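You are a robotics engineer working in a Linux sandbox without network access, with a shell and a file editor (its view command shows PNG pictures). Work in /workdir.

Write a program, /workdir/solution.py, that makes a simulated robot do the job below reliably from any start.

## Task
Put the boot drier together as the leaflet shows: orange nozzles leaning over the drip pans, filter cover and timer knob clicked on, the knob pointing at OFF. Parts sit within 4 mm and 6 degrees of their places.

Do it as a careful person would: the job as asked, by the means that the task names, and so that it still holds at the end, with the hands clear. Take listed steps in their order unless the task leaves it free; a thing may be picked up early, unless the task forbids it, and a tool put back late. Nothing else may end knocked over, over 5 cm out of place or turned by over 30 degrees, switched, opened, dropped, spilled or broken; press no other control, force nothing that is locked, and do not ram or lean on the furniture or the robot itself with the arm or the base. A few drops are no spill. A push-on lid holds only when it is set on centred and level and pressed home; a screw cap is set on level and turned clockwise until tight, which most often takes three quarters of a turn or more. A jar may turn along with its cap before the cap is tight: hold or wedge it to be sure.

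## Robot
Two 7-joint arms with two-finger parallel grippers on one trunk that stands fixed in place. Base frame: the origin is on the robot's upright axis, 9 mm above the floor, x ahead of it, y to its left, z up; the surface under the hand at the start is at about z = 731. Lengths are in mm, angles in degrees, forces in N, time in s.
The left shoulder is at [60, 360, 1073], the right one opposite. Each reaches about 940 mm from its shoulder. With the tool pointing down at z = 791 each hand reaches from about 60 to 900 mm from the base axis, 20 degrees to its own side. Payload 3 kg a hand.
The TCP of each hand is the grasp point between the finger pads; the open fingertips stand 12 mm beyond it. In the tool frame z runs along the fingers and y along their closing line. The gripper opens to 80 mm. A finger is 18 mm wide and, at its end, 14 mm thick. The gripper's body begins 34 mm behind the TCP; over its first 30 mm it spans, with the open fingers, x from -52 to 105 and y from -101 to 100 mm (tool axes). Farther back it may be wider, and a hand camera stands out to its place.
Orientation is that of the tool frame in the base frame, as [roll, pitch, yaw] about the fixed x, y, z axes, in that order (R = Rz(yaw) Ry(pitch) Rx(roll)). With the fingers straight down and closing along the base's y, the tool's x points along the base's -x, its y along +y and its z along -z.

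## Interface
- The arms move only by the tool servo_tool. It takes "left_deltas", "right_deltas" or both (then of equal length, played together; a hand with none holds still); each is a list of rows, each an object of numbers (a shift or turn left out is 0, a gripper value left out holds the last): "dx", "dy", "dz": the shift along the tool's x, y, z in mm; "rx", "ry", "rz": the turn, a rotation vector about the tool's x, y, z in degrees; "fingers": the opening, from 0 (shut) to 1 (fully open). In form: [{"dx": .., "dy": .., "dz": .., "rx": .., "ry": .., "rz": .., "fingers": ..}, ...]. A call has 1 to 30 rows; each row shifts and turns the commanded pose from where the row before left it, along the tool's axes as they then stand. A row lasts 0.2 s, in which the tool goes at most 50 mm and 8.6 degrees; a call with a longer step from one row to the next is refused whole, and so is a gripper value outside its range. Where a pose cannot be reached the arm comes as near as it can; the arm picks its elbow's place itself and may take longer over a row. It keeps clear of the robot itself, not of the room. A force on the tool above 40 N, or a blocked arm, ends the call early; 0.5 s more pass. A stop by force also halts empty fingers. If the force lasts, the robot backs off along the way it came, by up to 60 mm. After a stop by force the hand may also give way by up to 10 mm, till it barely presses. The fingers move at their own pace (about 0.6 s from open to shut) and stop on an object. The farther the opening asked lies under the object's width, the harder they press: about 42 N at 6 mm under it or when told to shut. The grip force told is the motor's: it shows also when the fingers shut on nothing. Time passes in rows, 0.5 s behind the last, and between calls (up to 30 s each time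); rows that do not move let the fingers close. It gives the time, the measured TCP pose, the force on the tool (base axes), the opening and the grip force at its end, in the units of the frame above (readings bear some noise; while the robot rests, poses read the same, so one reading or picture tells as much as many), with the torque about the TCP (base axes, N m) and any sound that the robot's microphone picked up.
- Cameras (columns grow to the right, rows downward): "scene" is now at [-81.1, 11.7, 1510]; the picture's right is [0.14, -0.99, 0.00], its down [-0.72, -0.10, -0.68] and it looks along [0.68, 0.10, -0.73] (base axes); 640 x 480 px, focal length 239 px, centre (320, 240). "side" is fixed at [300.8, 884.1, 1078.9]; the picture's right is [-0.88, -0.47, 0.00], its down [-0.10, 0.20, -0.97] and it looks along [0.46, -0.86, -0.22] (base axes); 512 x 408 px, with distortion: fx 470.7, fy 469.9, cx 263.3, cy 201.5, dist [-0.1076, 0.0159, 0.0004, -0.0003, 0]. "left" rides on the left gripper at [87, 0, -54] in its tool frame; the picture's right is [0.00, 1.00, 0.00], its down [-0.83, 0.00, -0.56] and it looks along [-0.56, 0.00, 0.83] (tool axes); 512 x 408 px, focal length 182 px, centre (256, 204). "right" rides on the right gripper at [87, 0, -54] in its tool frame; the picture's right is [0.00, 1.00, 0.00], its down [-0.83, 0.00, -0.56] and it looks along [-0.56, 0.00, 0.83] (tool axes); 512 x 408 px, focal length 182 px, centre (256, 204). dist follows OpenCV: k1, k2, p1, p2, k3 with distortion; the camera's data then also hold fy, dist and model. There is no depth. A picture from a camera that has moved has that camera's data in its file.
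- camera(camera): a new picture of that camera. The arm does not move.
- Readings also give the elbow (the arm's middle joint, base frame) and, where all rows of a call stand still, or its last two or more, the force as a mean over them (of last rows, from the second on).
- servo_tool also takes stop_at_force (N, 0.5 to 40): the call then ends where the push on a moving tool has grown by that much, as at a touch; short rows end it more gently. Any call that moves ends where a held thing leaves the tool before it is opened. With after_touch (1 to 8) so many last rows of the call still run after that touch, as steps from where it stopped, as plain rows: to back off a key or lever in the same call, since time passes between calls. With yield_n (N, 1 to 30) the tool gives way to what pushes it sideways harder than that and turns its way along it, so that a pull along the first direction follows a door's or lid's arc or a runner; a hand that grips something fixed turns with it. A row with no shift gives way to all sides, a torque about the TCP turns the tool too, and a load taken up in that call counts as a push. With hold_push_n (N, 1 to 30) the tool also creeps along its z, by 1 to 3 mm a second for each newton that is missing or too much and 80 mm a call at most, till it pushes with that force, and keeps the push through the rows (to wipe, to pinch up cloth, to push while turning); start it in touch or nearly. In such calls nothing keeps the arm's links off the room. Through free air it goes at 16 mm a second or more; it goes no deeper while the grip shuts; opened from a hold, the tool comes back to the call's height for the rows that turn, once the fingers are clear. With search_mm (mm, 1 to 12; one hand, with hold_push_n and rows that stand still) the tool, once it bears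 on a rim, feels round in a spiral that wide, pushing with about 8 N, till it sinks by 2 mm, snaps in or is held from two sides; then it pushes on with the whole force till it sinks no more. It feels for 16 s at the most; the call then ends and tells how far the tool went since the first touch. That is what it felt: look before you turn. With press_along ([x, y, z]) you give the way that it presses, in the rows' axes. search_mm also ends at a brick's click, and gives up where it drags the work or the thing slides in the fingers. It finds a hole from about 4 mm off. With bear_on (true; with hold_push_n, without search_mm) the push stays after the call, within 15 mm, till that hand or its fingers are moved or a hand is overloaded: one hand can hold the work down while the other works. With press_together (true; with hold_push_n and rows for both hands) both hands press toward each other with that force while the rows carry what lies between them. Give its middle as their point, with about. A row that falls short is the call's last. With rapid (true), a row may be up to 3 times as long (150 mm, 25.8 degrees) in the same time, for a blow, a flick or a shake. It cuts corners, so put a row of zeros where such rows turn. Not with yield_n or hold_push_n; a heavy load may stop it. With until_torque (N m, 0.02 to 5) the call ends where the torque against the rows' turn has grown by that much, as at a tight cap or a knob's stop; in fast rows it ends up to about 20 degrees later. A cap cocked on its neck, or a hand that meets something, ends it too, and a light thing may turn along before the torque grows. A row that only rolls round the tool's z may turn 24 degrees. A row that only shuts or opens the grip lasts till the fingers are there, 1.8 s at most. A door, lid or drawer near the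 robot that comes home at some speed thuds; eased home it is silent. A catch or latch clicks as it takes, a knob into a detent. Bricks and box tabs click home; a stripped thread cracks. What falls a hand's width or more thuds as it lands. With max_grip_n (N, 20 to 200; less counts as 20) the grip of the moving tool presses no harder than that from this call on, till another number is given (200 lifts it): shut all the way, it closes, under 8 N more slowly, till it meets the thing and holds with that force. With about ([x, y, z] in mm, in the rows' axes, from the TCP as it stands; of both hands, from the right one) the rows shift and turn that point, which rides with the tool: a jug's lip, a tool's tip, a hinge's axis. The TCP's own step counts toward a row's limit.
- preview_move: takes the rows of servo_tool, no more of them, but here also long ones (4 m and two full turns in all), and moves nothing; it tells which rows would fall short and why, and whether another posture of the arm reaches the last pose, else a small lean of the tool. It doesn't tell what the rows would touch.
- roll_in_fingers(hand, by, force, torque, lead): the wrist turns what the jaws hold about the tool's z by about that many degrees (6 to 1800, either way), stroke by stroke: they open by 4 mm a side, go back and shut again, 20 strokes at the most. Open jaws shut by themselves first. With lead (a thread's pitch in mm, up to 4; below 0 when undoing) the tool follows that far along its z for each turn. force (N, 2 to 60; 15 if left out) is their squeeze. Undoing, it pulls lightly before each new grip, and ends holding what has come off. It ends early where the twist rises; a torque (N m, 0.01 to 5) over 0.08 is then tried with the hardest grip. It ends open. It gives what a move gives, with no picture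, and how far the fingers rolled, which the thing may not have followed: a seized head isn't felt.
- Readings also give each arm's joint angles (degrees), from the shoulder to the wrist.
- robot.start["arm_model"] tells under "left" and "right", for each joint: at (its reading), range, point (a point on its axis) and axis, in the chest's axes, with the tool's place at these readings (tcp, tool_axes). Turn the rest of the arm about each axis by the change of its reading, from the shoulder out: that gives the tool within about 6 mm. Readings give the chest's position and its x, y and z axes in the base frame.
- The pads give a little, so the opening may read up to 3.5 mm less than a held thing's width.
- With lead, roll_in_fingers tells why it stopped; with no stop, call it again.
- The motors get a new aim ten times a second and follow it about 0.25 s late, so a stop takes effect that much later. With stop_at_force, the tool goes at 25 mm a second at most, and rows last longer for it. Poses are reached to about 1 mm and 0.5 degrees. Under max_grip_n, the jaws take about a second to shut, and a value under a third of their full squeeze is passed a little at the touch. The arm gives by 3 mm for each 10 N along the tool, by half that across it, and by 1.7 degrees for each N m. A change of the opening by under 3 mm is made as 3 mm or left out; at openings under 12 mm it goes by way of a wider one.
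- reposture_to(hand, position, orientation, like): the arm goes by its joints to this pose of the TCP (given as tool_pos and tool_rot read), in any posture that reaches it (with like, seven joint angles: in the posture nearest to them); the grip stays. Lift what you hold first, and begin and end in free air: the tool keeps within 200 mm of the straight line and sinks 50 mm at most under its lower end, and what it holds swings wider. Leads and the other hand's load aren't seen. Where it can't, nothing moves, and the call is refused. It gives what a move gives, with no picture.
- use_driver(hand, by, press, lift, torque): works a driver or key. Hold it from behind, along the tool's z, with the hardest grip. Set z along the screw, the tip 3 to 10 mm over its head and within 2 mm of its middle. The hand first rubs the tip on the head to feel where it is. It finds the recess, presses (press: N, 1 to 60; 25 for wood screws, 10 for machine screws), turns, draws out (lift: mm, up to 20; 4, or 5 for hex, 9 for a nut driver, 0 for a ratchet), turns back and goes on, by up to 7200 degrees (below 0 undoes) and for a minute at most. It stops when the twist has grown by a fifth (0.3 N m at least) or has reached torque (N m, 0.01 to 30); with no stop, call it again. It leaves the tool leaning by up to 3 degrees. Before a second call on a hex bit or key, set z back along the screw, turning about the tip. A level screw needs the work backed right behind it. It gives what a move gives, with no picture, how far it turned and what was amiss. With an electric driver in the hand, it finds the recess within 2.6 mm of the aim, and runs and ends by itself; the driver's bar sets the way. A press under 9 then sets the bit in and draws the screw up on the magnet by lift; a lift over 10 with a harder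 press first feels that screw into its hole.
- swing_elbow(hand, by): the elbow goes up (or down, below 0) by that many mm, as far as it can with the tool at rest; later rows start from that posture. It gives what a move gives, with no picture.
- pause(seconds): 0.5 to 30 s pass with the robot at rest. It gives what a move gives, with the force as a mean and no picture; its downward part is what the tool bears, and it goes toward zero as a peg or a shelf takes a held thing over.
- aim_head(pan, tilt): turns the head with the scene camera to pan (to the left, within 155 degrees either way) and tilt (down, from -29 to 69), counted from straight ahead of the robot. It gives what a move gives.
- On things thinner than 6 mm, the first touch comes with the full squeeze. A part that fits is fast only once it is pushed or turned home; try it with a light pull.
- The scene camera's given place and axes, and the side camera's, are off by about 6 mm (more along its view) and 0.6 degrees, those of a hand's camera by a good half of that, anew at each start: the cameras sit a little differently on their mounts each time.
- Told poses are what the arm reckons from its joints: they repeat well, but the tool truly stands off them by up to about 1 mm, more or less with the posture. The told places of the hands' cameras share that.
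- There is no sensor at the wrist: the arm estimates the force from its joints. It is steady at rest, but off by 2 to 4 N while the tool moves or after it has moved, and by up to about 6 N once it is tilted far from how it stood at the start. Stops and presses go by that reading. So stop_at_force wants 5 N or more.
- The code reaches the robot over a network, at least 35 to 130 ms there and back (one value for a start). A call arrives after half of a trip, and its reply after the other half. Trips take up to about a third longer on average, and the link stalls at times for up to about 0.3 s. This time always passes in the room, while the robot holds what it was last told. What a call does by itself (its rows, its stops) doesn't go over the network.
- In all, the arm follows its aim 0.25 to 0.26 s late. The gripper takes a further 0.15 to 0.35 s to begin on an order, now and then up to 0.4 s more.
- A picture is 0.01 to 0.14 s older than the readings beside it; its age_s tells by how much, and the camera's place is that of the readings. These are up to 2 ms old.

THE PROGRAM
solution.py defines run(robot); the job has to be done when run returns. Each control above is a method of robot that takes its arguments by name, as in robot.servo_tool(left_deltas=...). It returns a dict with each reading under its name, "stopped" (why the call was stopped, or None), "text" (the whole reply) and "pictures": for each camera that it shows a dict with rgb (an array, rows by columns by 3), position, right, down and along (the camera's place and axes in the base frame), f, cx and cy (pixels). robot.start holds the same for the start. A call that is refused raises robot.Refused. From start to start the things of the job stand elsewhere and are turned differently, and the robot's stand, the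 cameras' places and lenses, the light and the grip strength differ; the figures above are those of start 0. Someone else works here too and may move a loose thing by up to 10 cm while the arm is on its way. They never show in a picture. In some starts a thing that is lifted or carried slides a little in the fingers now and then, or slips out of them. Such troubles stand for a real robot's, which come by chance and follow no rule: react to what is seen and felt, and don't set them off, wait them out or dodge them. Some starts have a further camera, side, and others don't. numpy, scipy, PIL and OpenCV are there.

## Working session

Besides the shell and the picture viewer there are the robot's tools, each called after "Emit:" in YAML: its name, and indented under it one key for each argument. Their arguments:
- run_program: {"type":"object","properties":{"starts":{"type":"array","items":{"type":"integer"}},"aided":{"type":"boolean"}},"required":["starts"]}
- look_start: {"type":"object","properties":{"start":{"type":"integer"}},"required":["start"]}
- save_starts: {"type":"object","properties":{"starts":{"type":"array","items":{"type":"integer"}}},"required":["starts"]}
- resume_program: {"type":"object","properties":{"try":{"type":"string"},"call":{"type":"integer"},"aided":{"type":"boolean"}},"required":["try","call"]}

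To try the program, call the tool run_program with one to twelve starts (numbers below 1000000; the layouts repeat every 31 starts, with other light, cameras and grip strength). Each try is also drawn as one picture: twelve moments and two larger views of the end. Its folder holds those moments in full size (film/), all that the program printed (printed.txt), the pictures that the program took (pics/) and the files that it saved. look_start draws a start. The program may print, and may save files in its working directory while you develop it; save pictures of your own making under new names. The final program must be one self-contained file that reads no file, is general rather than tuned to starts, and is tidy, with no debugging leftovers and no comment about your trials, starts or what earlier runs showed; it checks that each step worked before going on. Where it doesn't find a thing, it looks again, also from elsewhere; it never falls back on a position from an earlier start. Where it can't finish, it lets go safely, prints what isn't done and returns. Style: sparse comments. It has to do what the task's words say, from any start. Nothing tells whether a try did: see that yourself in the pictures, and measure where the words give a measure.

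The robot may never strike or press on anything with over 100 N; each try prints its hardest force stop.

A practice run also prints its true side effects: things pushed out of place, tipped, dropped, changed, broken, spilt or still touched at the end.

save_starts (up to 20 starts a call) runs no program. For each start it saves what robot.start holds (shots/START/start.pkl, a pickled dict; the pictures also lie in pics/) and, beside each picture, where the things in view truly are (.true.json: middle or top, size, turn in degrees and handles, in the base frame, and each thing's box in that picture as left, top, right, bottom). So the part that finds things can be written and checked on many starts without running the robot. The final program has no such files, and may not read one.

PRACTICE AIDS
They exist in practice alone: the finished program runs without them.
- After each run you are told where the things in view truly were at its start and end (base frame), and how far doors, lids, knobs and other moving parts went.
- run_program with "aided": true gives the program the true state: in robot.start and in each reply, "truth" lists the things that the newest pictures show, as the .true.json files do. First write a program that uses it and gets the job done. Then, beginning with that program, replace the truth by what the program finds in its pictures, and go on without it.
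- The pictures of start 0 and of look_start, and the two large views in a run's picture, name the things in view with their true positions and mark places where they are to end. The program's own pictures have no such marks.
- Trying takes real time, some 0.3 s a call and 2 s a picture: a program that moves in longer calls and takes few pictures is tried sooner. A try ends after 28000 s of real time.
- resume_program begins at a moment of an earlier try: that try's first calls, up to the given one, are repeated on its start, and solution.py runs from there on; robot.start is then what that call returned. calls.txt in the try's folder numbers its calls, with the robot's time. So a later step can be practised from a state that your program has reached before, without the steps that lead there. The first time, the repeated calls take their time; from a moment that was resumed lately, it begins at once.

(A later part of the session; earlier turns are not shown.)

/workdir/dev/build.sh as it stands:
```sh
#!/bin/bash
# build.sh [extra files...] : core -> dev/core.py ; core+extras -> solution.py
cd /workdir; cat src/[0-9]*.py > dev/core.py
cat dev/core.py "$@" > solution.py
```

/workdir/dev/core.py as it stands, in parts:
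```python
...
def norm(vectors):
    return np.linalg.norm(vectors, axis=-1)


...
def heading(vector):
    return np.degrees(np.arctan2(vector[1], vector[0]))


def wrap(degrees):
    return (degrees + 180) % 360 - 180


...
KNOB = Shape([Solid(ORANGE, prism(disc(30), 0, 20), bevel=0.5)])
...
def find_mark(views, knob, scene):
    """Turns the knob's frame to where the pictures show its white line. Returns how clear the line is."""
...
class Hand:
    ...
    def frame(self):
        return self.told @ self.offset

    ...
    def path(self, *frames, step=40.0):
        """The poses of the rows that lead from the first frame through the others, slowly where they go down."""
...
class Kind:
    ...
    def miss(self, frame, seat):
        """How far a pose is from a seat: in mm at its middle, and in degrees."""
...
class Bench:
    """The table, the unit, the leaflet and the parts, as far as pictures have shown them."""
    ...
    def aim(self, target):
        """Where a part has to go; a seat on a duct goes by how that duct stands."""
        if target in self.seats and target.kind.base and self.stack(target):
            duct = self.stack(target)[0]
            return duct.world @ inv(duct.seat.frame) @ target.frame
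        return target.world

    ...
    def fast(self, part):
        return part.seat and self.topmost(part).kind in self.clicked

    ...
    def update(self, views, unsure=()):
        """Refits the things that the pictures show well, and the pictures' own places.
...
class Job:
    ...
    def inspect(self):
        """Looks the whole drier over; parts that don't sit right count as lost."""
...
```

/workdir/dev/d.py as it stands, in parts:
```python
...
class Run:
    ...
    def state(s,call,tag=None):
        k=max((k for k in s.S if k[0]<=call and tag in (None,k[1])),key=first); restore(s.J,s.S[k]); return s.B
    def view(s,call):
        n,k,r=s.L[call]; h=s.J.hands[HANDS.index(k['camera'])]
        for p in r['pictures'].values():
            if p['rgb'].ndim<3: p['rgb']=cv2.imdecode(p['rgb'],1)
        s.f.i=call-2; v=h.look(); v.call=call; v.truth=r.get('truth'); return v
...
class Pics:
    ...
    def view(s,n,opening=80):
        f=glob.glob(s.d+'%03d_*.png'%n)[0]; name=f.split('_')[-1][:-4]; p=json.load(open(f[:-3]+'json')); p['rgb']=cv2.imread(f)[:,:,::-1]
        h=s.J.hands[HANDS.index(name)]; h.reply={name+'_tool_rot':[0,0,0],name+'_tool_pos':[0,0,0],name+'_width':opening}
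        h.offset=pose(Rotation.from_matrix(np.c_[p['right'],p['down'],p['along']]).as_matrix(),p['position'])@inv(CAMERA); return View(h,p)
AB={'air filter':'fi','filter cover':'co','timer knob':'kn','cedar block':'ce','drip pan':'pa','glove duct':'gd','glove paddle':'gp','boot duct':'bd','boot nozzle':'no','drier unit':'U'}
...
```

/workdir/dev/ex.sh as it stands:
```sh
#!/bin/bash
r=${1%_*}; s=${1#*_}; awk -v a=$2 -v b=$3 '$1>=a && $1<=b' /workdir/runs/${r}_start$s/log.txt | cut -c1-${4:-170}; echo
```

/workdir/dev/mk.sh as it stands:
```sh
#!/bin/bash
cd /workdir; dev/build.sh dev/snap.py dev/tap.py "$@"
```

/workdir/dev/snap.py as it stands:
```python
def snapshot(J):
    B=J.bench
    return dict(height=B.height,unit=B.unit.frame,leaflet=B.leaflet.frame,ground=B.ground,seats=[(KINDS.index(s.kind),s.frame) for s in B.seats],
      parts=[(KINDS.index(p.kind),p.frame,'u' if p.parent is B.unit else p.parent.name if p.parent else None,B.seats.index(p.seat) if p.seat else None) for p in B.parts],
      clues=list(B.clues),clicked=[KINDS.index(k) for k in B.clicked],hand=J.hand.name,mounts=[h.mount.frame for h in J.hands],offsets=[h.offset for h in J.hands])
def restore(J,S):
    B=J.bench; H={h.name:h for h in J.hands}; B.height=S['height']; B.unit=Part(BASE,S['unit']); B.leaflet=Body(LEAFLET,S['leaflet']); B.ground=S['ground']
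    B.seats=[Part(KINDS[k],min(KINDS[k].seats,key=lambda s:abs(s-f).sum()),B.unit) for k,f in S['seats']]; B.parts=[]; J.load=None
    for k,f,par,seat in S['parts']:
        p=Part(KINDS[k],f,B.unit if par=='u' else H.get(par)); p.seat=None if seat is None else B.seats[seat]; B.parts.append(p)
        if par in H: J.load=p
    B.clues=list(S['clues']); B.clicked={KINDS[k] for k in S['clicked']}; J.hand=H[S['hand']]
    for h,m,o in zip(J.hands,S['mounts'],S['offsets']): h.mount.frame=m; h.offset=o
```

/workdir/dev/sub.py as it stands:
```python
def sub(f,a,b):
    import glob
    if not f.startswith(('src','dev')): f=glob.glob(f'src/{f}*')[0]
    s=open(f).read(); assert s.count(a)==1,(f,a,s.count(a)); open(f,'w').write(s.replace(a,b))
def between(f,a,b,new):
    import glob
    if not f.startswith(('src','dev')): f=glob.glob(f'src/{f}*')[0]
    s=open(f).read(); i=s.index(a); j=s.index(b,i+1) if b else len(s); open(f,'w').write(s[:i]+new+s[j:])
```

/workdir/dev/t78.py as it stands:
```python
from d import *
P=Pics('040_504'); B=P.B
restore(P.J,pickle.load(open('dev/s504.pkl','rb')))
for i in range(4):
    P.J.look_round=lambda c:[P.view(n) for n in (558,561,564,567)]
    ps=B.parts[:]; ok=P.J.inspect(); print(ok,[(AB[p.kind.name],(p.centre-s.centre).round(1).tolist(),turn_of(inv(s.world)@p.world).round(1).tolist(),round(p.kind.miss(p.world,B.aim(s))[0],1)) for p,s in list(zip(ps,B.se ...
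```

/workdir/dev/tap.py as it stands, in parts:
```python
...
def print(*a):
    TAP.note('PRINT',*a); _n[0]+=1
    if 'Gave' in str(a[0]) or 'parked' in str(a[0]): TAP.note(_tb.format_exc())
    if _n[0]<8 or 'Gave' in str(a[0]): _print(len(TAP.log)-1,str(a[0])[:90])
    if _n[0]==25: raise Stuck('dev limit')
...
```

```bash
cd /workdir && export OMP_NUM_THREADS=1; sed -i 's/list(zip(ps,B.seats))\[-4:\]/zip(ps,B.seats) if p not in B.parts or p.shape is KNOB/' dev/t78.py; python dev/t78.py | sed 's/np.float64//g'; cat > dev/t81.py <<'E'
# margins of the final inspection, replayed
from d import *
import collections
D=collections.defaultdict(list); so=Bench.seat_of
for d in sorted(glob.glob('runs/03[5-9]*')):
    R=Run(d); cams=[i for i,l in enumerate(R.L) if l[0]=='camera'][-4:]
    B=R.state(cams[0],'found')
    if B.empty: continue
    R.J.look_round=lambda c:[R.view(i) for i in cams]
    def f(b,p):
        s=min((s for s in b.empty if s.kind is p.kind),key=lambda s:norm(s.centre-p.centre)); D[AB[p.kind.name]].append((*p.kind.miss(p.world,s.world),p.kind.miss(p.world,b.aim(s))[0])); return so(b,p)
    Bench.seat_of=f
    if not R.J.inspect(): print(d,[s.kind.name for s in B.empty])
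    for p in B.parts:
        if p.kind.clicks: D[AB[p.kind.name]+'*'].append((*p.kind.miss(p.frame,p.seat.frame),0))
for k,v in D.items(): print(k,len(v),np.percentile(v,[50,95,100],axis=0).T.round(1).tolist())
E
python dev/t81.py
```

```text
True [('kn', [0.2, 0.5, -1.5], [0.2, -0.3, -5.1], (1.6))]
True [('kn', [0.3, 0.6, -1.9], [0.3, -0.6, -6.0], (2.0))]
True [('kn', [0.3, 0.6, -2.0], [0.5, -0.8, -6.0], (2.1))]
False [('kn', [0.3, 0.6, -2.0], [0.6, -0.9, -7.1], (2.1))]
ce 59 [[0.5, 0.9, 1.2], [0.2, 0.6, 1.0], [0.5, 0.9, 1.2]]
pa 118 [[1.1, 1.8, 2.0], [0.7, 1.3, 1.8], [1.1, 1.8, 2.0]]
gd 118 [[0.7, 1.3, 1.5], [0.8, 1.9, 2.8], [0.7, 1.3, 1.5]]
gp 118 [[1.4, 1.8, 2.2], [0.5, 1.0, 1.6], [1.3, 1.7, 2.0]]
bd 118 [[0.8, 1.4, 1.9], [0.5, 1.7, 3.0], [0.8, 1.4, 1.9]]
no 118 [[1.3, 2.0, 2.3], [0.7, 1.5, 1.9], [1.2, 1.8, 2.0]]
co* 59 [[0.4, 1.5, 6.9], [0.5, 0.8, 0.9], [0.0, 0.0, 0.0]]
kn* 59 [[1.0, 1.4, 1.6], [1.8, 4.8, 5.1], [0.0, 0.0, 0.0]]
```

```bash
cd /workdir && export OMP_NUM_THREADS=1; cat > dev/t82.py <<'E'
from d import *
out=[]
for d in sorted(glob.glob('runs/03[6-9]*')):
    R=Run(d); cams=[i for i,l in enumerate(R.L) if l[0]=='camera'][-4:]
    T={t['name']:t for i in cams for t in R.L[i][2]['truth']}
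    if 'timer knob' not in T: continue
    row=[wrap(T['timer knob']['yaw']-T['drier unit']['yaw'])]
    for mode in (0,1):
        B=R.state(cams[0],'found'); vs=[R.view(i) for i in cams]; k=[p for p in B.parts if p.shape is KNOB][0]
        if not mode: row.append(heading(k.frame[:3,0]))
        k.frame=k.frame.copy(); k.frame[2,3]=k.seat.frame[2,3]
        B.update(vs,[p for p in B.parts if not(mode and B.fast(p))]); find_mark(vs,k,B.bodies); row.append(heading(k.frame[:3,0]))
    out.append(row)
o=np.array(out); e=o[:,1:]-o[:,:1]; print(len(o),o[:,0].min(),o[:,0].max(),e.mean(0),e.std(0),abs(e).max(0),abs(o).max(0))
E
python dev/t82.py
```

```text
Traceback (most recent call last):
  File "/workdir/dev/t82.py", line 11, in <module>
    k.frame=k.frame.copy(); k.frame[2,3]=k.seat.frame[2,3]
                                         ^^^^^^^^^^^^
AttributeError: 'NoneType' object has no attribute 'frame'
```

```bash
cd /workdir && export OMP_NUM_THREADS=1; sed -i "s/    if 'timer knob' not in T: continue/    if 'timer knob' not in T or R.state(cams[0],'found').empty: continue/" dev/t82.py; python dev/t82.py
```

```text
47 -3.0 2.0 [ 0.03 -0.9   0.18] [0.77 2.19 1.6 ] [2.   5.86 3.97] [3.   2.33 5.86 4.97]
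```

```bash
cd /workdir && cat > /tmp/e.py <<'E'
import sys; sys.path.insert(0,'dev')
from sub import sub
sub('70','''bench.update(views, bench.parts)
''','''bench.update(views, [part for part in bench.parts if not bench.fast(part)])
''')
E
python /tmp/e.py; dev/mk.sh; export OMP_NUM_THREADS=1; python dev/t78.py | sed 's/np.float64//g'; python dev/ev.py 042 | cut -c1-150; dev/ex.sh 042_423 455 560 140 | grep -E "CARRY|PRINT|grip"
```

```text
True [('kn', [-0.0, 0.2, -0.0], [0.0, 0.0, 0.0], (0.2))]
True [('kn', [0.0, 0.3, -0.1], [0.0, 0.0, -1.0], (0.3))]
True [('kn', [0.0, 0.4, -0.1], [0.0, 0.0, -1.0], (0.4))]
True [('kn', [0.1, 0.4, -0.1], [0.0, -0.0, -1.0], (0.4))]
042_start420 586 calls 1126.0 s 18 carries 16 slid? 16 ['glove duct 40.5 z0.7 y-10 t79', 'glove paddle 95.2 z-30.3 y-10 t79', 'timer knob 0.5 z0.7 y-1
      44 the drier unit isn't where it was
      130 things have changed round the timer knob
      305 the drier unit isn't where it was
      583 Gave up: can't find the timer knob. Not in place: timer knob, glove duct, glove paddle
3 Traceback (most recent call last):
  File "solution.py", line 2028, in run
    job.work()
    ~~~~~~~~^^
  File "solution.py", line 1677, in work
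    self.find_missing()
    ~~~~~~~~~~~~~~~~~^^
  File "solution.py", line 2079, in g
    r=f(*a,**k)
  File "solution.py", line 1793, in find_missing
    raise Stuck(f"can't find the {bench.lacking.name}")
<run_path>.Stuck: can't find the timer knob


042_start421 604 calls 1161.7 s 22 carries 15 slid? 16 ['timer knob 0.7 z1.7 y1 t0']
      132 the drier unit isn't where it was
      287 the drier unit isn't where it was
042_start422 603 calls 1237.5 s 21 carries 14 slid? 16 ['timer knob 0.7 z0.7 y1 t0']
      87 the drier unit isn't where it was
      161 the timer knob left the fingers
      379 the drier unit isn't where it was
      424 the glove paddle left the fingers
042_start423 635 calls 1199.9 s 23 carries 16 slid? 16 ['timer knob 0.4 z1.7 y-2 t0']
      56 the filter cover isn't where it was
      82 the drier unit isn't where it was
      276 the drier unit isn't where it was
      472 the boot nozzle left the fingers
      498 the boot nozzle left the fingers
      520 the boot nozzle left the fingers
      544 the boot nozzle left the fingers
      582 the boot nozzle doesn't sit as it should
462 CARRY boot nozzle left cost 19 w 31 43.0 at [630. 493. 783.] lean 0 0 seat [ -0. -22.  71.]
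470    grip 30.2 40.8 [-0.8  1.1  1.3]
472 PRINT the boot nozzle left the fingers
486 CARRY boot nozzle left cost 28 w 31 43.0 at [631. 554. 759.] lean 40 30 seat [  0.  -19.   72.2]
492    grip 30.2 40.8 [1.  0.4 0.6]
498 PRINT the boot nozzle left the fingers
510 CARRY boot nozzle left cost 83 w 44 56.0 at [685. 306. 754.] lean 12 13 [440. 120. 755.] [-11.2   0.   25. ]
515    grip 44.0 41.1 [-1.1  1.   2.2]
520 PRINT the boot nozzle left the fingers
533 CARRY boot nozzle left cost 58 w 44 56.0 at [569. 327. 755.] lean 18 65 [440. 240. 785.] [14.1  0.  31.8]
538    grip 44.2 40.9 [-0.9  0.7  0.9]
544 PRINT the boot nozzle left the fingers
557 CARRY boot nozzle right cost 53 w 44 56.0 at [497. 241. 755.] lean 17 65 [440.  40. 785.] [14.1  0.  31.8]
```

Emit:
run_program:
  starts: [424,425,426,427,428,429,430,431,432,433,434,435]
  aided: true

```text
start 424: the program ran to its end; ended at 1097 s after 595 calls; force stops 0; side effects: none; picture: runs/043_start424/film.png
truly, at the start (base frame, mm): drier unit middle [721.0, 23.0, 773.0], turned -96.0 degrees; boot duct middle [627.0, 360.0, 785.0], turned -117.0 degrees; boot nozzle middle [826.0, 255.0, 782.0], turned -112.0 degrees; glove duct middle [556.0, 316.0, 765.0], turned -127.0 degrees; glove paddle middle [906.0, 178.0, 783.0], turned 76.0 degrees; drip pan middle [707.0, 317.0, 746.0], turned 43.0 degrees; boot duct middle [852.0, -311.0, 785.0], turned -124.0 degrees; boot nozzle middle [742.0, -258.0, 782.0], turned -161.0 degrees; glove duct middle [839.0, -111.0, 765.0], turned -7.0 degrees; glove paddle middle [670.0, -305.0, 783.0], turned -99.0 degrees; drip pan middle [660.0, -196.0, 746.0], turned -20.0 degrees; air filter middle [572.0, 155.0, 748.0], turned -107.0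 degrees; cedar block middle [450.0, -213.0, 750.0], turned 47.0 degrees; filter cover middle [547.0, -12.0, 752.0], turned 144.0 degrees; timer knob middle [556.0, -106.0, 747.0], turned 31.0 degrees
truly, at the end (base frame, mm): drier unit middle [720.0, 23.0, 773.0], turned -96.0 degrees; boot duct middle [780.0, 127.0, 838.0], turned -96.0 degrees; boot nozzle middle [767.0, 128.0, 912.0], turned -96.0 degrees; glove duct middle [778.0, 55.0, 818.0], turned -96.0 degrees; glove paddle middle [778.0, 55.0, 875.0], turned 85.0 degrees; drip pan middle [671.0, -78.0, 799.0], turned 84.0 degrees; boot duct middle [757.0, -92.0, 838.0], turned -96.0 degrees; boot nozzle middle [743.0, -90.0, 912.0], turned -96.0 degrees; glove duct middle [770.0, -21.0, 818.0], turned 83.0 degrees; glove paddle middle [770.0, -20.0, 875.0], turned -97.0 degrees; drip pan middle [695.0, 132.0, 799.0], turned 84.0 degrees; air filter middle [682.0, 57.0, 803.0], turned -96.0 degrees; cedar block middle [728.0, 22.0, 803.0], turned -59.0 degrees; filter cover middle [682.0, 57.0, 805.0], turned 84.0 degrees; timer knob middle [670.0, -12.0, 801.0], turned -96.0 degrees; splash guard middle [526.0, -864.0, 748.0], turned -99.0 degrees
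295 the glove duct doesn't go in
453 the boot duct left the fingers
474 the boot duct left the fingers

start 425: the program ran to its end; ended at 683 s after 381 calls; force stops 0; side effects: none; picture: runs/043_start425/film.png
truly, at the start (base frame, mm): drier unit middle [694.0, 85.0, 769.0], turned -89.0 degrees; boot duct middle [628.0, 316.0, 782.0], turned -76.0 degrees; boot nozzle middle [827.0, 335.0, 779.0], turned -128.0 degrees; glove duct middle [838.0, 119.0, 762.0], turned 129.0 degrees; glove paddle middle [691.0, 415.0, 780.0], turned 26.0 degrees; drip pan middle [526.0, 272.0, 743.0], turned -135.0 degrees; boot duct middle [617.0, -135.0, 782.0], turned -74.0 degrees; boot nozzle middle [726.0, -306.0, 779.0], turned 16.0 degrees; glove duct middle [434.0, -79.0, 762.0], turned -118.0 degrees; glove paddle middle [526.0, -164.0, 780.0], turned -115.0 degrees; drip pan middle [807.0, -142.0, 743.0], turned -23.0 degrees; air filter middle [473.0, 176.0, 745.0], turned 87.0 degrees; cedar block middle [396.0, -192.0, 747.0], turned -115.0 degrees; filter cover middle [507.0, 32.0, 748.0], turned -128.0 degrees; timer knob middle [565.0, -259.0, 744.0], turned -2.0 degrees; leaflet middle [1021.0, -183.0, 867.0], turned -98.0 degrees
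truly, at the end (base frame, mm): drier unit middle [694.0, 85.0, 769.0], turned -89.0 degrees; boot duct middle [741.0, 195.0, 834.0], turned 91.0 degrees; boot nozzle middle [728.0, 195.0, 909.0], turned -89.0 degrees; glove duct middle [749.0, 47.0, 814.0], turned 92.0 degrees; glove paddle middle [748.0, 124.0, 872.0], turned -89.0 degrees; drip pan middle [655.0, 190.0, 796.0], turned 90.0 degrees; boot duct middle [744.0, -25.0, 834.0], turned -90.0 degrees; boot nozzle middle [730.0, -25.0, 909.0], turned -90.0 degrees; glove duct middle [747.0, 124.0, 814.0], turned -89.0 degrees; glove paddle middle [749.0, 47.0, 872.0], turned -88.0 degrees; drip pan middle [658.0, -21.0, 796.0], turned 91.0 degrees; air filter middle [652.0, 114.0, 800.0], turned -89.0 degrees; cedar block middle [702.0, 85.0, 800.0], turned -157.0 degrees; filter cover middle [651.0, 114.0, 801.0], turned -89.0 degrees; timer knob middle [648.0, 44.0, 797.0], turned -89.0 degrees; splash guard middle [547.0, -861.0, 745.0], turned -95.0 degrees

start 426: the program ran to its end; ended at 835 s after 455 calls; force stops 0; side effects: none; picture: runs/043_start426/film.png
truly, at the start (base frame, mm): drier unit middle [762.0, -34.0, 775.0], turned -77.0 degrees; boot duct middle [864.0, 167.0, 787.0], turned 27.0 degrees; boot nozzle middle [837.0, 271.0, 784.0], turned -73.0 degrees; glove duct middle [746.0, 374.0, 767.0], turned -49.0 degrees; glove paddle middle [748.0, 208.0, 785.0], turned 96.0 degrees; drip pan middle [551.0, 171.0, 748.0], turned 122.0 degrees; boot duct middle [828.0, -394.0, 787.0], turned 15.0 degrees; boot nozzle middle [764.0, -248.0, 784.0], turned -14.0 degrees; glove duct middle [553.0, -230.0, 767.0], turned -45.0 degrees; glove paddle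 middle [585.0, -365.0, 785.0], turned -70.0 degrees; drip pan middle [648.0, -262.0, 748.0], turned -180.0 degrees; air filter middle [571.0, 4.0, 750.0], turned -89.0 degrees; cedar block middle [645.0, -144.0, 752.0], turned 101.0 degrees; filter cover middle [531.0, -124.0, 753.0], turned 146.0 degrees; timer knob middle [692.0, -381.0, 749.0], turned -17.0 degrees
truly, at the end (base frame, mm): drier unit middle [762.0, -34.0, 775.0], turned -77.0 degrees; boot duct middle [784.0, 84.0, 840.0], turned -77.0 degrees; boot nozzle middle [771.0, 81.0, 914.0], turned -76.0 degrees; glove duct middle [806.0, 15.0, 820.0], turned -78.0 degrees; glove paddle middle [807.0, 15.0, 877.0], turned 102.0 degrees; drip pan middle [702.0, 59.0, 801.0], turned 103.0 degrees; boot duct middle [834.0, -130.0, 840.0], turned -77.0 degrees; boot nozzle middle [821.0, -133.0, 914.0], turned -77.0 degrees; glove duct middle [823.0, -59.0, 820.0], turned 103.0 degrees; glove paddle middle [823.0, -59.0, 877.0], turned 104.0 degrees; drip pan middle [749.0, -146.0, 801.0], turned -77.0 degrees; air filter middle [715.0, -14.0, 805.0], turned -77.0 degrees; cedar block middle [770.0, -32.0, 805.0], turned -71.0 degrees; filter cover middle [715.0, -14.0, 806.0], turned 103.0 degrees; timer knob middle [727.0, -84.0, 802.0], turned -77.0 degrees
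216 the glove duct left the fingers
313 the boot duct left the fingers

start 427: the program ran to its end; ended at 694 s after 388 calls; force stops 0; side effects: none; picture: runs/043_start427/film.png
truly, at the start (base frame, mm): drier unit middle [725.0, 34.0, 780.0], turned -82.0 degrees; boot duct middle [722.0, 303.0, 792.0], turned -121.0 degrees; boot nozzle middle [613.0, 344.0, 789.0], turned -22.0 degrees; glove duct middle [822.0, 404.0, 772.0], turned 102.0 degrees; glove paddle middle [792.0, 240.0, 790.0], turned -63.0 degrees; drip pan middle [485.0, 216.0, 753.0], turned -173.0 degrees; boot duct middle [727.0, -157.0, 792.0], turned 127.0 degrees; boot nozzle middle [837.0, -299.0, 789.0], turned -98.0 degrees; glove duct middle [641.0, -158.0, 772.0], turned 33.0 degrees; glove paddle middle [860.0, -40.0, 790.0], turned -165.0 degrees; drip pan middle [527.0, -76.0, 753.0], turned 27.0 degrees; air filter middle [570.0, 200.0, 755.0], turned 155.0 degrees; cedar block middle [717.0, -258.0, 757.0], turned -5.0 degrees; filter cover middle [565.0, 31.0, 758.0], turned 143.0 degrees; timer knob middle [528.0, -179.0, 754.0], turned 44.0 degrees
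truly, at the end (base frame, mm): drier unit middle [725.0, 34.0, 780.0], turned -82.0 degrees; boot duct middle [756.0, 150.0, 845.0], turned -81.0 degrees; boot nozzle middle [743.0, 148.0, 919.0], turned -81.0 degrees; glove duct middle [772.0, 79.0, 825.0], turned 98.0 degrees; glove paddle middle [772.0, 79.0, 882.0], turned -82.0 degrees; drip pan middle [671.0, 133.0, 806.0], turned -82.0 degrees; boot duct middle [788.0, -67.0, 845.0], turned 99.0 degrees; boot nozzle middle [775.0, -69.0, 919.0], turned -82.0 degrees; glove duct middle [784.0, 4.0, 825.0], turned -81.0 degrees; glove paddle middle [784.0, 4.0, 882.0], turned -81.0 degrees; drip pan middle [703.0, -76.0, 806.0], turned -81.0 degrees; air filter middle [678.0, 58.0, 809.0], turned 98.0 degrees; cedar block middle [732.0, 35.0, 810.0], turned 50.0 degrees; filter cover middle [679.0, 58.0, 811.0], turned -82.0 degrees; timer knob middle [685.0, -12.0, 807.0], turned -81.0 degrees; splash guard middle [787.0, -897.0, 755.0], turned -82.0 degrees
90 things have changed round the timer knob

start 428: the program ran to its end; ended at 963 s after 499 calls; force stops 0; side effects: none; picture: runs/043_start428/film.png
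truly, at the start (base frame, mm): drier unit middle [703.0, 42.0, 766.0], turned -85.0 degrees; boot duct middle [442.0, 112.0, 778.0], turned -167.0 degrees; boot nozzle middle [806.0, 344.0, 775.0], turned -4.0 degrees; glove duct middle [735.0, 232.0, 758.0], turned -14.0 degrees; glove paddle middle [524.0, 286.0, 776.0], turned -49.0 degrees; drip pan middle [604.0, 233.0, 739.0], turned -83.0 degrees; boot duct middle [447.0, -41.0, 778.0], turned -6.0 degrees; boot nozzle middle [650.0, -325.0, 775.0], turned -97.0 degrees; glove duct middle [556.0, -288.0, 758.0], turned -50.0 degrees; glove paddle middle [681.0, -227.0, 776.0], turned -115.0 degrees; drip pan middle [545.0, -174.0, 739.0], turned -105.0 degrees; air filter middle [561.0, 105.0, 741.0], turned -92.0 degrees; cedar block middle [404.0, -199.0, 743.0], turned 177.0 degrees; filter cover middle [532.0, -38.0, 744.0], turned 158.0 degrees; timer knob middle [657.0, -159.0, 740.0], turned 94.0 degrees
truly, at the end (base frame, mm): drier unit middle [703.0, 43.0, 766.0], turned -85.0 degrees; boot duct middle [760.0, -63.0, 831.0], turned 94.0 degrees; boot nozzle middle [728.0, 155.0, 905.0], turned -85.0 degrees; glove duct middle [760.0, 9.0, 811.0], turned 95.0 degrees; glove paddle middle [754.0, 85.0, 868.0], turned -85.0 degrees; drip pan middle [657.0, 145.0, 792.0], turned -85.0 degrees; boot duct middle [742.0, 156.0, 831.0], turned -85.0 degrees; boot nozzle middle [747.0, -64.0, 905.0], turned -86.0 degrees; glove duct middle [754.0, 85.0, 811.0], turned -85.0 degrees; glove paddle middle [760.0, 9.0, 868.0], turned -84.0 degrees; drip pan middle [674.0, -66.0, 792.0], turned -85.0 degrees; air filter middle [659.0, 69.0, 795.0], turned 95.0 degrees; cedar block middle [712.0, 43.0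, 796.0], turned -86.0 degrees; filter cover middle [659.0, 69.0, 797.0], turned -85.0 degrees; timer knob middle [661.0, -1.0, 793.0], turned -85.0 degrees; splash guard middle [605.0, -897.0, 741.0], turned -88.0 degrees
35 the air filter isn't where it was
83 the filter cover left the fingers
289 the glove paddle left the fingers
358 the boot duct left the fingers

start 429: the program ran to its end; ended at 776 s after 407 calls; force stops 0; side effects: none; picture: runs/043_start429/film.png
truly, at the start (base frame, mm): drier unit middle [717.0, 116.0, 777.0], turned -97.0 degrees; boot duct middle [864.0, 96.0, 789.0], turned -4.0 degrees; boot nozzle middle [772.0, 360.0, 787.0], turned 16.0 degrees; glove duct middle [894.0, 303.0, 769.0], turned 43.0 degrees; glove paddle middle [711.0, 331.0, 788.0], turned -98.0 degrees; drip pan middle [548.0, 320.0, 751.0], turned 24.0 degrees; boot duct middle [659.0, -77.0, 789.0], turned 103.0 degrees; boot nozzle middle [701.0, -198.0, 787.0], turned -106.0 degrees; glove duct middle [572.0, 35.0, 769.0], turned 110.0 degrees; glove paddle middle [702.0, -322.0, 788.0], turned 72.0 degrees; drip pan middle [574.0, -98.0, 751.0], turned -84.0 degrees; air filter middle [536.0, 163.0, 753.0], turned -32.0 degrees; cedar block middle [449.0, 47.0, 755.0], turned 95.0 degrees; filter cover middle [565.0, 99.0, 756.0], turned 175.0 degrees; timer knob middle [561.0, -241.0, 752.0], turned 79.0 degrees; leaflet middle [975.0, -250.0, 875.0], turned -100.0 degrees
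truly, at the end (base frame, mm): drier unit middle [717.0, 116.0, 777.0], turned -97.0 degrees; boot duct middle [778.0, 219.0, 842.0], turned -97.0 degrees; boot nozzle middle [764.0, 221.0, 917.0], turned -97.0 degrees; glove duct middle [766.0, 71.0, 822.0], turned 83.0 degrees; glove paddle middle [775.0, 147.0, 880.0], turned -97.0 degrees; drip pan middle [691.0, 224.0, 804.0], turned 83.0 degrees; boot duct middle [751.0, 1.0, 842.0], turned 83.0 degrees; boot nozzle middle [737.0, 2.0, 917.0], turned -97.0 degrees; glove duct middle [775.0, 147.0, 822.0], turned -97.0 degrees; glove paddle middle [766.0, 71.0, 880.0], turned 83.0 degrees; drip pan middle [666.0, 15.0, 804.0], turned -97.0 degrees; air filter middle [678.0, 151.0, 806.0], turned -97.0 degrees; cedar block middle [725.0, 115.0, 808.0], turned 99.0 degrees; filter cover middle [679.0, 150.0, 809.0], turned -97.0 degrees; timer knob middle [666.0, 81.0, 805.0], turned -97.0 degrees; splash guard middle [565.0, -822.0, 753.0], turned -95.0 degrees
123 the cedar block isn't where it was

start 430: the program ran to its end; ended at 729 s after 399 calls; force stops 0; side effects: none; picture: runs/043_start430/film.png
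truly, at the start (base frame, mm): drier unit middle [705.0, 111.0, 784.0], turned -95.0 degrees; boot duct middle [495.0, 303.0, 796.0], turned -159.0 degrees; boot nozzle middle [719.0, 395.0, 793.0], turned 87.0 degrees; glove duct middle [761.0, 324.0, 776.0], turned -29.0 degrees; glove paddle middle [677.0, 476.0, 794.0], turned -1.0 degrees; drip pan middle [602.0, 391.0, 757.0], turned -173.0 degrees; boot duct middle [725.0, -95.0, 796.0], turned 124.0 degrees; boot nozzle middle [620.0, -108.0, 793.0], turned 3.0 degrees; glove duct middle [861.0, 237.0, 776.0], turned -17.0 degrees; glove paddle middle [500.0, 93.0, 794.0], turned -5.0 degrees; drip pan middle [548.0, -13.0, 757.0], turned -178.0 degrees; air filter middle [545.0, 197.0, 759.0], turned -62.0 degrees; cedar block middle [605.0, -219.0, 761.0], turned 25.0 degrees; filter cover middle [464.0, 171.0, 762.0], turned 94.0 degrees; timer knob middle [465.0, -55.0, 758.0], turned -164.0 degrees; leaflet middle [963.0, -136.0, 881.0], turned -89.0 degrees
truly, at the end (base frame, mm): drier unit middle [705.0, 111.0, 784.0], turned -95.0 degrees; boot duct middle [763.0, 216.0, 849.0], turned -95.0 degrees; boot nozzle middle [750.0, 218.0, 923.0], turned -95.0 degrees; glove duct middle [755.0, 68.0, 829.0], turned -95.0 degrees; glove paddle middle [754.0, 68.0, 886.0], turned -95.0 degrees; drip pan middle [677.0, 219.0, 810.0], turned 85.0 degrees; boot duct middle [743.0, -2.0, 849.0], turned 85.0 degrees; boot nozzle middle [730.0, -1.0, 923.0], turned -95.0 degrees; glove duct middle [762.0, 144.0, 829.0], turned -95.0 degrees; glove paddle middle [762.0, 143.0, 886.0], turned 85.0 degrees; drip pan middle [658.0, 9.0, 810.0], turned -95.0 degrees; air filter middle [666.0, 145.0, 814.0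], turned -95.0 degrees; cedar block middle [713.0, 111.0, 814.0], turned -109.0 degrees; filter cover middle [666.0, 145.0, 815.0], turned 85.0 degrees; timer knob middle [655.0, 75.0, 811.0], turned -96.0 degrees; splash guard middle [520.0, -785.0, 759.0], turned -98.0 degrees

start 431: the program ran to its end; ended at 758 s after 404 calls; force stops 0; side effects: none; picture: runs/043_start431/film.png
truly, at the start (base frame, mm): drier unit middle [703.0, 116.0, 784.0], turned -84.0 degrees; boot duct middle [499.0, 448.0, 796.0], turned 151.0 degrees; boot nozzle middle [812.0, 339.0, 794.0], turned 167.0 degrees; glove duct middle [842.0, 157.0, 776.0], turned -26.0 degrees; glove paddle middle [563.0, 369.0, 795.0], turned 130.0 degrees; drip pan middle [415.0, 203.0, 758.0], turned -14.0 degrees; boot duct middle [798.0, -135.0, 796.0], turned -70.0 degrees; boot nozzle middle [770.0, -264.0, 794.0], turned -42.0 degrees; glove duct middle [789.0, -192.0, 776.0], turned 101.0 degrees; glove paddle middle [643.0, -166.0, 795.0], turned -10.0 degrees; drip pan middle [501.0, -131.0, 758.0], turned 96.0 degrees; air filter middle [466.0, 119.0, 760.0], turned 4.0 degrees; cedar block middle [862.0, 16.0, 762.0], turned 102.0 degrees; filter cover middle [486.0, -38.0, 763.0], turned 61.0 degrees; timer knob middle [525.0, -199.0, 759.0], turned 175.0 degrees
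truly, at the end (base frame, mm): drier unit middle [656.0, 103.0, 784.0], turned -83.0 degrees; boot duct middle [691.0, 218.0, 849.0], turned -83.0 degrees; boot nozzle middle [678.0, 217.0, 924.0], turned -83.0 degrees; glove duct middle [705.0, 147.0, 829.0], turned -83.0 degrees; glove paddle middle [706.0, 147.0, 887.0], turned 98.0 degrees; drip pan middle [606.0, 204.0, 811.0], turned 97.0 degrees; boot duct middle [716.0, 0.0, 849.0], turned -84.0 degrees; boot nozzle middle [702.0, -2.0, 924.0], turned -84.0 degrees; glove duct middle [714.0, 72.0, 829.0], turned 96.0 degrees; glove paddle middle [714.0, 72.0, 887.0], turned -84.0 degrees; drip pan middle [630.0, -6.0, 811.0], turned 97.0 degrees; air filter middle [610.0, 128.0, 815.0], turned 97.0 degrees; cedar block middle [664.0, 104.0, 815.0], turned -51.0 degrees; filter cover middle [611.0, 128.0, 816.0], turned -83.0 degrees; timer knob middle [615.0, 58.0, 812.0], turned -84.0 degrees; splash guard middle [780.0, -854.0, 760.0], turned -81.0 degrees

start 432: the program ran to its end; ended at 679 s after 380 calls; force stops 0; side effects: none; picture: runs/043_start432/film.png
truly, at the start (base frame, mm): drier unit middle [769.0, 116.0, 769.0], turned -89.0 degrees; boot duct middle [634.0, 190.0, 781.0], turned -94.0 degrees; boot nozzle middle [600.0, 333.0, 778.0], turned 51.0 degrees; glove duct middle [625.0, 249.0, 761.0], turned 112.0 degrees; glove paddle middle [778.0, 374.0, 779.0], turned 41.0 degrees; drip pan middle [466.0, 166.0, 742.0], turned -12.0 degrees; boot duct middle [801.0, -96.0, 781.0], turned 156.0 degrees; boot nozzle middle [741.0, -324.0, 778.0], turned -164.0 degrees; glove duct middle [646.0, -267.0, 761.0], turned -14.0 degrees; glove paddle middle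 [637.0, -44.0, 779.0], turned -163.0 degrees; drip pan middle [616.0, -126.0, 742.0], turned -4.0 degrees; air filter middle [623.0, 23.0, 744.0], turned -105.0 degrees; cedar block middle [433.0, 84.0, 746.0], turned -99.0 degrees; filter cover middle [514.0, 71.0, 747.0], turned 176.0 degrees; timer knob middle [563.0, -240.0, 743.0], turned 125.0 degrees
truly, at the end (base frame, mm): drier unit middle [769.0, 116.0, 769.0], turned -89.0 degrees; boot duct middle [816.0, 227.0, 834.0], turned 90.0 degrees; boot nozzle middle [803.0, 227.0, 908.0], turned -90.0 degrees; glove duct middle [823.0, 155.0, 814.0], turned 91.0 degrees; glove paddle middle [824.0, 78.0, 871.0], turned -89.0 degrees; drip pan middle [730.0, 222.0, 795.0], turned 91.0 degrees; boot duct middle [818.0, 7.0, 834.0], turned 91.0 degrees; boot nozzle middle [805.0, 6.0, 908.0], turned -90.0 degrees; glove duct middle [823.0, 79.0, 814.0], turned -89.0 degrees; glove paddle middle [822.0, 155.0, 871.0], turned -89.0 degrees; drip pan middle [731.0, 10.0, 795.0], turned -90.0 degrees; air filter middle [726.0, 146.0, 800.0], turned -90.0 degrees; cedar block middle [777.0, 117.0, 799.0], turned -123.0 degrees; filter cover middle [726.0, 146.0, 800.0], turned -89.0 degrees; timer knob middle [723.0, 76.0, 796.0], turned -89.0 degrees; splash guard middle [658.0, -861.0, 744.0], turned -88.0 degrees

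start 433: the program ran to its end; ended at 911 s after 467 calls; force stops 0; side effects: none; picture: runs/043_start433/film.png
truly, at the start (base frame, mm): drier unit middle [719.0, -5.0, 771.0], turned -89.0 degrees; boot duct middle [780.0, 270.0, 783.0], turned -158.0 degrees; boot nozzle middle [643.0, 223.0, 780.0], turned -170.0 degrees; glove duct middle [849.0, 144.0, 763.0], turned -76.0 degrees; glove paddle middle [534.0, 257.0, 781.0], turned 27.0 degrees; drip pan middle [548.0, 164.0, 744.0], turned -97.0 degrees; boot duct middle [594.0, -135.0, 783.0], turned -172.0 degrees; boot nozzle middle [620.0, -307.0, 780.0], turned -46.0 degrees; glove duct middle [592.0, -78.0, 763.0], turned 88.0 degrees; glove paddle middle [669.0, -201.0, 781.0], turned -24.0 degrees; drip pan middle [456.0, -125.0, 744.0], turned -18.0 degrees; air filter middle [447.0, 80.0, 746.0], turned -101.0 degrees; cedar block middle [658.0, -409.0, 748.0], turned 85.0 degrees; filter cover middle [437.0, -32.0, 749.0], turned 165.0 degrees; timer knob middle [490.0, -215.0, 745.0], turned -62.0 degrees
truly, at the end (base frame, mm): drier unit middle [719.0, -5.0, 771.0], turned -89.0 degrees; boot duct middle [765.0, 106.0, 836.0], turned -89.0 degrees; boot nozzle middle [751.0, 106.0, 910.0], turned -89.0 degrees; glove duct middle [773.0, -42.0, 816.0], turned -90.0 degrees; glove paddle middle [772.0, 33.0, 873.0], turned 91.0 degrees; drip pan middle [679.0, 101.0, 797.0], turned 91.0 degrees; boot duct middle [768.0, -114.0, 836.0], turned 91.0 degrees; boot nozzle middle [755.0, -114.0, 910.0], turned -89.0 degrees; glove duct middle [772.0, 34.0, 816.0], turned 91.0 degrees; glove paddle middle [773.0, -42.0, 873.0], turned -90.0 degrees; drip pan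 middle [683.0, -111.0, 797.0], turned 91.0 degrees; air filter middle [676.0, 25.0, 800.0], turned 91.0 degrees; cedar block middle [727.0, -4.0, 801.0], turned 157.0 degrees; filter cover middle [676.0, 25.0, 802.0], turned -89.0 degrees; timer knob middle [673.0, -45.0, 798.0], turned -89.0 degrees; splash guard middle [632.0, -968.0, 746.0], turned -89.0 degrees
34 the air filter isn't where it was
81 the filter cover left the fingers
209 the drip pan left the fingers

start 434: the program ran to its end; ended at 794 s after 432 calls; force stops 0; side effects: none; picture: runs/043_start434/film.png
truly, at the start (base frame, mm): drier unit middle [802.0, 125.0, 775.0], turned -91.0 degrees; boot duct middle [831.0, 449.0, 787.0], turned -89.0 degrees; boot nozzle middle [967.0, 296.0, 785.0], turned -45.0 degrees; glove duct middle [627.0, 128.0, 767.0], turned -172.0 degrees; glove paddle middle [627.0, 276.0, 786.0], turned -66.0 degrees; drip pan middle [777.0, 368.0, 749.0], turned -141.0 degrees; boot duct middle [815.0, -129.0, 787.0], turned -61.0 degrees; boot nozzle middle [865.0, -284.0, 785.0], turned -154.0 degrees; glove duct middle [487.0, -157.0, 767.0], turned -149.0 degrees; glove paddle middle [677.0, -169.0, 786.0], turned 9.0 degrees; drip pan middle [539.0, -50.0, 749.0], turned -105.0 degrees; air filter middle [627.0, 186.0, 751.0], turned 140.0 degrees; cedar block middle [753.0, -95.0, 753.0], turned 64.0 degrees; filter cover middle [663.0, 24.0, 754.0], turned -97.0 degrees; timer knob middle [675.0, -93.0, 750.0], turned -48.0 degrees
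truly, at the end (base frame, mm): drier unit middle [802.0, 125.0, 775.0], turned -91.0 degrees; boot duct middle [852.0, 234.0, 840.0], turned 89.0 degrees; boot nozzle middle [839.0, 235.0, 915.0], turned -91.0 degrees; glove duct middle [855.0, 85.0, 820.0], turned -91.0 degrees; glove paddle middle [856.0, 162.0, 878.0], turned 89.0 degrees; drip pan middle [761.0, 21.0, 802.0], turned 88.0 degrees; boot duct middle [847.0, 14.0, 840.0], turned -92.0 degrees; boot nozzle middle [834.0, 14.0, 915.0], turned -92.0 degrees; glove duct middle [856.0, 162.0, 820.0], turned 89.0 degrees; glove paddle middle [855.0, 85.0, 878.0], turned 89.0 degrees; drip pan middle [767.0, 232.0, 802.0], turned -91.0 degrees; air filter middle [760.0, 156.0, 805.0], turned -91.0 degrees; cedar block middle [810.0, 125.0, 806.0], turned 48.0 degrees; filter cover middle [760.0, 156.0, 807.0], turned 89.0 degrees; timer knob middle [755.0, 86.0, 803.0], turned -91.0 degrees; splash guard middle [715.0, -811.0, 751.0], turned -90.0 degrees

start 435: the program ran to its end; ended at 754 s after 388 calls; force stops 0; side effects: none; picture: runs/043_start435/film.png
truly, at the start (base frame, mm): drier unit middle [648.0, 77.0, 766.0], turned -88.0 degrees; boot duct middle [590.0, 364.0, 778.0], turned -127.0 degrees; boot nozzle middle [733.0, 275.0, 776.0], turned -127.0 degrees; glove duct middle [493.0, 148.0, 758.0], turned -8.0 degrees; glove paddle middle [857.0, 304.0, 777.0], turned 118.0 degrees; drip pan middle [478.0, 217.0, 740.0], turned -102.0 degrees; boot duct middle [826.0, 91.0, 778.0], turned 128.0 degrees; boot nozzle middle [807.0, -181.0, 776.0], turned 69.0 degrees; glove duct middle [807.0, -46.0, 758.0], turned -105.0 degrees; glove paddle middle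 [696.0, -187.0, 777.0], turned -47.0 degrees; drip pan middle [512.0, -154.0, 740.0], turned -84.0 degrees; air filter middle [424.0, 87.0, 742.0], turned 22.0 degrees; cedar block middle [411.0, -126.0, 744.0], turned 77.0 degrees; filter cover middle [484.0, 11.0, 745.0], turned -73.0 degrees; timer knob middle [699.0, -269.0, 741.0], turned 18.0 degrees; leaflet middle [1000.0, -169.0, 863.0], turned -90.0 degrees
truly, at the end (base frame, mm): drier unit middle [648.0, 77.0, 766.0], turned -88.0 degrees; boot duct middle [701.0, -31.0, 831.0], turned 92.0 degrees; boot nozzle middle [679.0, 188.0, 906.0], turned -88.0 degrees; glove duct middle [701.0, 117.0, 811.0], turned -88.0 degrees; glove paddle middle [702.0, 117.0, 869.0], turned 92.0 degrees; drip pan middle [614.0, -29.0, 793.0], turned 93.0 degrees; boot duct middle [693.0, 189.0, 831.0], turned 92.0 degrees; boot nozzle middle [688.0, -31.0, 906.0], turned -87.0 degrees; glove duct middle [704.0, 42.0, 811.0], turned -88.0 degrees; glove paddle middle [703.0, 41.0, 869.0], turned -88.0 degrees; drip pan middle [606.0, 181.0, 793.0], turned -88.0 degrees; air filter middle [606.0, 105.0, 796.0], turned -88.0 degrees; cedar block middle [657.0, 78.0, 797.0], turned 35.0 degrees; filter cover middle [605.0, 106.0, 798.0], turned 92.0 degrees; timer knob middle [604.0, 36.0, 794.0], turned -89.0 degrees; splash guard middle [595.0, -849.0, 742.0], turned -90.0 degrees
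```

```bash
cd /workdir && export OMP_NUM_THREADS=1; python dev/ev.py 043 | grep -v "^   " | cut -c1-170; grep -c INSPECT runs/043*/log.txt | cut -d: -f2 | xargs
```

```text
043_start424 596 calls 1096.7 s 22 carries 18 slid? 16 ['timer knob 0.1 z1.7 y0 t0']
043_start425 382 calls 683.0 s 14 carries 13 slid? 16 ['timer knob 0.7 z0.7 y0 t0']
043_start426 456 calls 834.6 s 17 carries 17 slid? 15 ['glove duct 0.2 z0.7 y-1 t180', 'timer knob 1.1 z0.7 y0 t0']
043_start427 389 calls 693.8 s 15 carries 7 slid? 16 ['timer knob 0.0 z0.7 y1 t0']
043_start428 500 calls 962.9 s 19 carries 12 slid? 16 ['timer knob 0.4 z0.7 y0 t0']
043_start429 408 calls 775.7 s 15 carries 11 slid? 16 ['timer knob 1.0 z0.7 y0 t0']
043_start430 400 calls 728.9 s 15 carries 12 slid? 16 ['timer knob 0.7 z0.7 y-1 t0']
043_start431 405 calls 757.7 s 15 carries 8 slid? 16 ['timer knob 0.4 z0.7 y-1 t0']
043_start432 381 calls 679.3 s 14 carries 11 slid? 16 ['timer knob 1.1 z0.7 y0 t0']
043_start433 468 calls 911.0 s 17 carries 14 slid? 16 ['timer knob 1.1 z0.7 y0 t0']
043_start434 433 calls 793.9 s 16 carries 9 slid? 16 ['timer knob 0.4 z0.7 y0 t0']
043_start435 389 calls 754.0 s 14 carries 14 slid? 16 ['timer knob 0.8 z0.7 y-1 t0']
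1 1 1 1 1 1 1 1 1 1 1 1
```

```bash
cd /workdir && export OMP_NUM_THREADS=1; grep -E "CARRY|PRINT" runs/043_start424/log.txt | cut -c1-120 | sed -n 5,16p; dev/ex.sh 043_424 258 297 150 | grep -v WAYUP; dev/ex.sh 043_426 205 235 150 | grep -v WAYUP
```

```text
132 CARRY boot nozzle right cost 19 w 31 43.0 at [ 743. -258.  781.] lean 0 0 [ 500. -160.  781.] [ -0. -22.  71.]
154 CARRY drip pan right cost 49 w 54 66.0 at [ 660. -196.  745.] lean 0 0 [500.   0. 745.] [-0. -0. 18.]
175 CARRY drip pan left cost 28 w 64 76.0 at [498.  -1. 745.] lean 0 0 seat [-0.  0. 21.]
198 CARRY boot duct left cost 16 w 34 46.0 at [627. 361. 784.] lean 0 0 [520. 160. 784.] [-0. -0. 86.]
219 CARRY drip pan left cost 29 w 54 66.0 at [708. 318. 745.] lean 0 0 seat [-0. -0. 18.]
241 CARRY glove duct left cost 17 w 26 38.0 at [557. 317. 764.] lean 15 15 seat [-1.2  0.  46.3]
262 CARRY glove duct right cost 32 w 26 38.0 at [ 839. -111.  764.] lean 15 15 seat [ 2.7  0.  52.1]
295 PRINT the glove duct doesn't go in
326 CARRY glove duct right cost 17 w 26 38.0 at [ 455. -321.  763.] lean 15 15 seat [ 1.2 -0.  46.3]
347 CARRY glove paddle left cost 35 w 48.0 60.0 at [906. 179. 782.] lean 30 30 seat [-0.  -2.4 70.2]
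372 CARRY glove paddle right cost 17 w 16.6 28.6 at [ 671. -305.  782.] lean 15 15 seat [ 2.  -0.  77.3]
395 CARRY boot duct left cost 17 w 44 56.0 at [520. 159. 784.] lean 15 15 seat [-1.7  0.  86.3]
258    push 0.4 -> 0.4 True [-0.9 -2.8  5.3]
259    settle gd 0.0 0.0 True
262    see [ 0.2  0.3 -1. ] U81 gd95 pa76 ce86 gd89 co89 kn86
262    settle gd 0.3 1.6 True
262 CARRY glove duct right cost 32 w 26 38.0 at [ 839. -111.  764.] lean 15 15 seat [ 2.7  0.  52.1]
269    see [ 0.9  0.1 -0.2] U59 gd92 gd67 gp93 bd82
271    grip 25.7 33.6 [-1.3  2.  -0.9]
274    see [ 1.1 -0.2 -0.3] gd95 gd81 gp94 bd80 ('held', [4.1, -0.0, 0.0], [-0.0, 0.0, -0.0])
274    SLID? -0.07 -> 0.96 [2.1 0.1 3.1] [-0.2  0.3 -0. ]
279    see [ 1.5 -0.1 -1.3] U85 gd86 pa86 pa99 ce83 gd97 bd98 co77 kn79 ('held', [0.1, -0.0, -0.0], [-0.0, -0.0, -0.0])
282    see [ 1.1  0.3 -1.3] U78 gd70 pa91 pa98 ce84 gd98 co78 kn84 no92 ('held', [0.1, -0.0, -0.0], [0.0, 0.0, 0.0])
284    !  3 (right hand): it sank and bears again, or is held from two sides; the com [-1.0, -1.2, 0.3]
284    push 11.5 -> -2.7 False [-1.5  0.6 -2.3]
288    see [ 1.2  0.4 -1.5] U80 gd81 pa96 pa99 ce88 gd96 co76 kn80 no89 ('held', [-0.2, -0.1, -0.0], [0.0, -0.0, -0.0])
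289    push -2.8 -> -2.8 False [-1.2  1.8 -0.2]
293    see [ 1.2  0.3 -1.7] U80 gd88 pa96 pa99 ce86 gd94 co77 kn84 no89 ('held', [0.1, 0.0, -0.0], [0.0, -0.0, 0.0])
294    push -2.8 -> -2.8 False [ 0.5  0.1 -0.4]
295 PRINT the glove duct doesn't go in

208    see [-0.1  0.5 -1.5] gd93 gp92 no87
210    grip 30.0 32.6 [-0.8 -0.4  0.7]
213    see [ 0.1  0.4 -1.1] gd82 gp95 no83 ('held', [0.4, 0.1, 0.1], [-0.0, 0.0, 0.0])
213    SLID? 0.06 -> 0.98 [-0.2  0.1  0.9] [-0.1  0.   0. ]
215    ! thud 5 (left hand): the held thing left the tool; the commanded pose is now the 
216 PRINT the glove duct left the fingers
229    see [-0.4 -0.6  0. ] U68 pa89 bd91 gp91 no78
229    FOUND [('gd', [665.0, 493.0, 753.0], [-1.0, 0.0, -0.0], (2, 90))] missing [] 1.4s
229    FOUND [] missing [] 0.0s
229    see [ 0.3  0.3 -1.3] U67 pa90 bd92 gp90 no78 gd84
229    FOUND [] missing [] 0.0s
229    see [-0.   0.1 -0.2] U67 pa91 bd92 gp90 no78 gd85
229 CARRY glove duct left cost 39 w 26 38.0 at [666. 492. 753.] lean 45 45 seat [-8.8  0.  50.8]
232    see [ 1.1 -1.  -1.8] no66 gd79
234    grip 26.0 33.4 [ 0.7 -1.4 -0.5]
```

```bash
cd /workdir && dev/build.sh && cp solution.py old/solution_ctx10b.py && cp -r src old/src_ctx10b && awk 'length>120' solution.py | wc -l; grep -c -i -E "truth|pickle|TAP\b" solution.py
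```

```text
0
0
```

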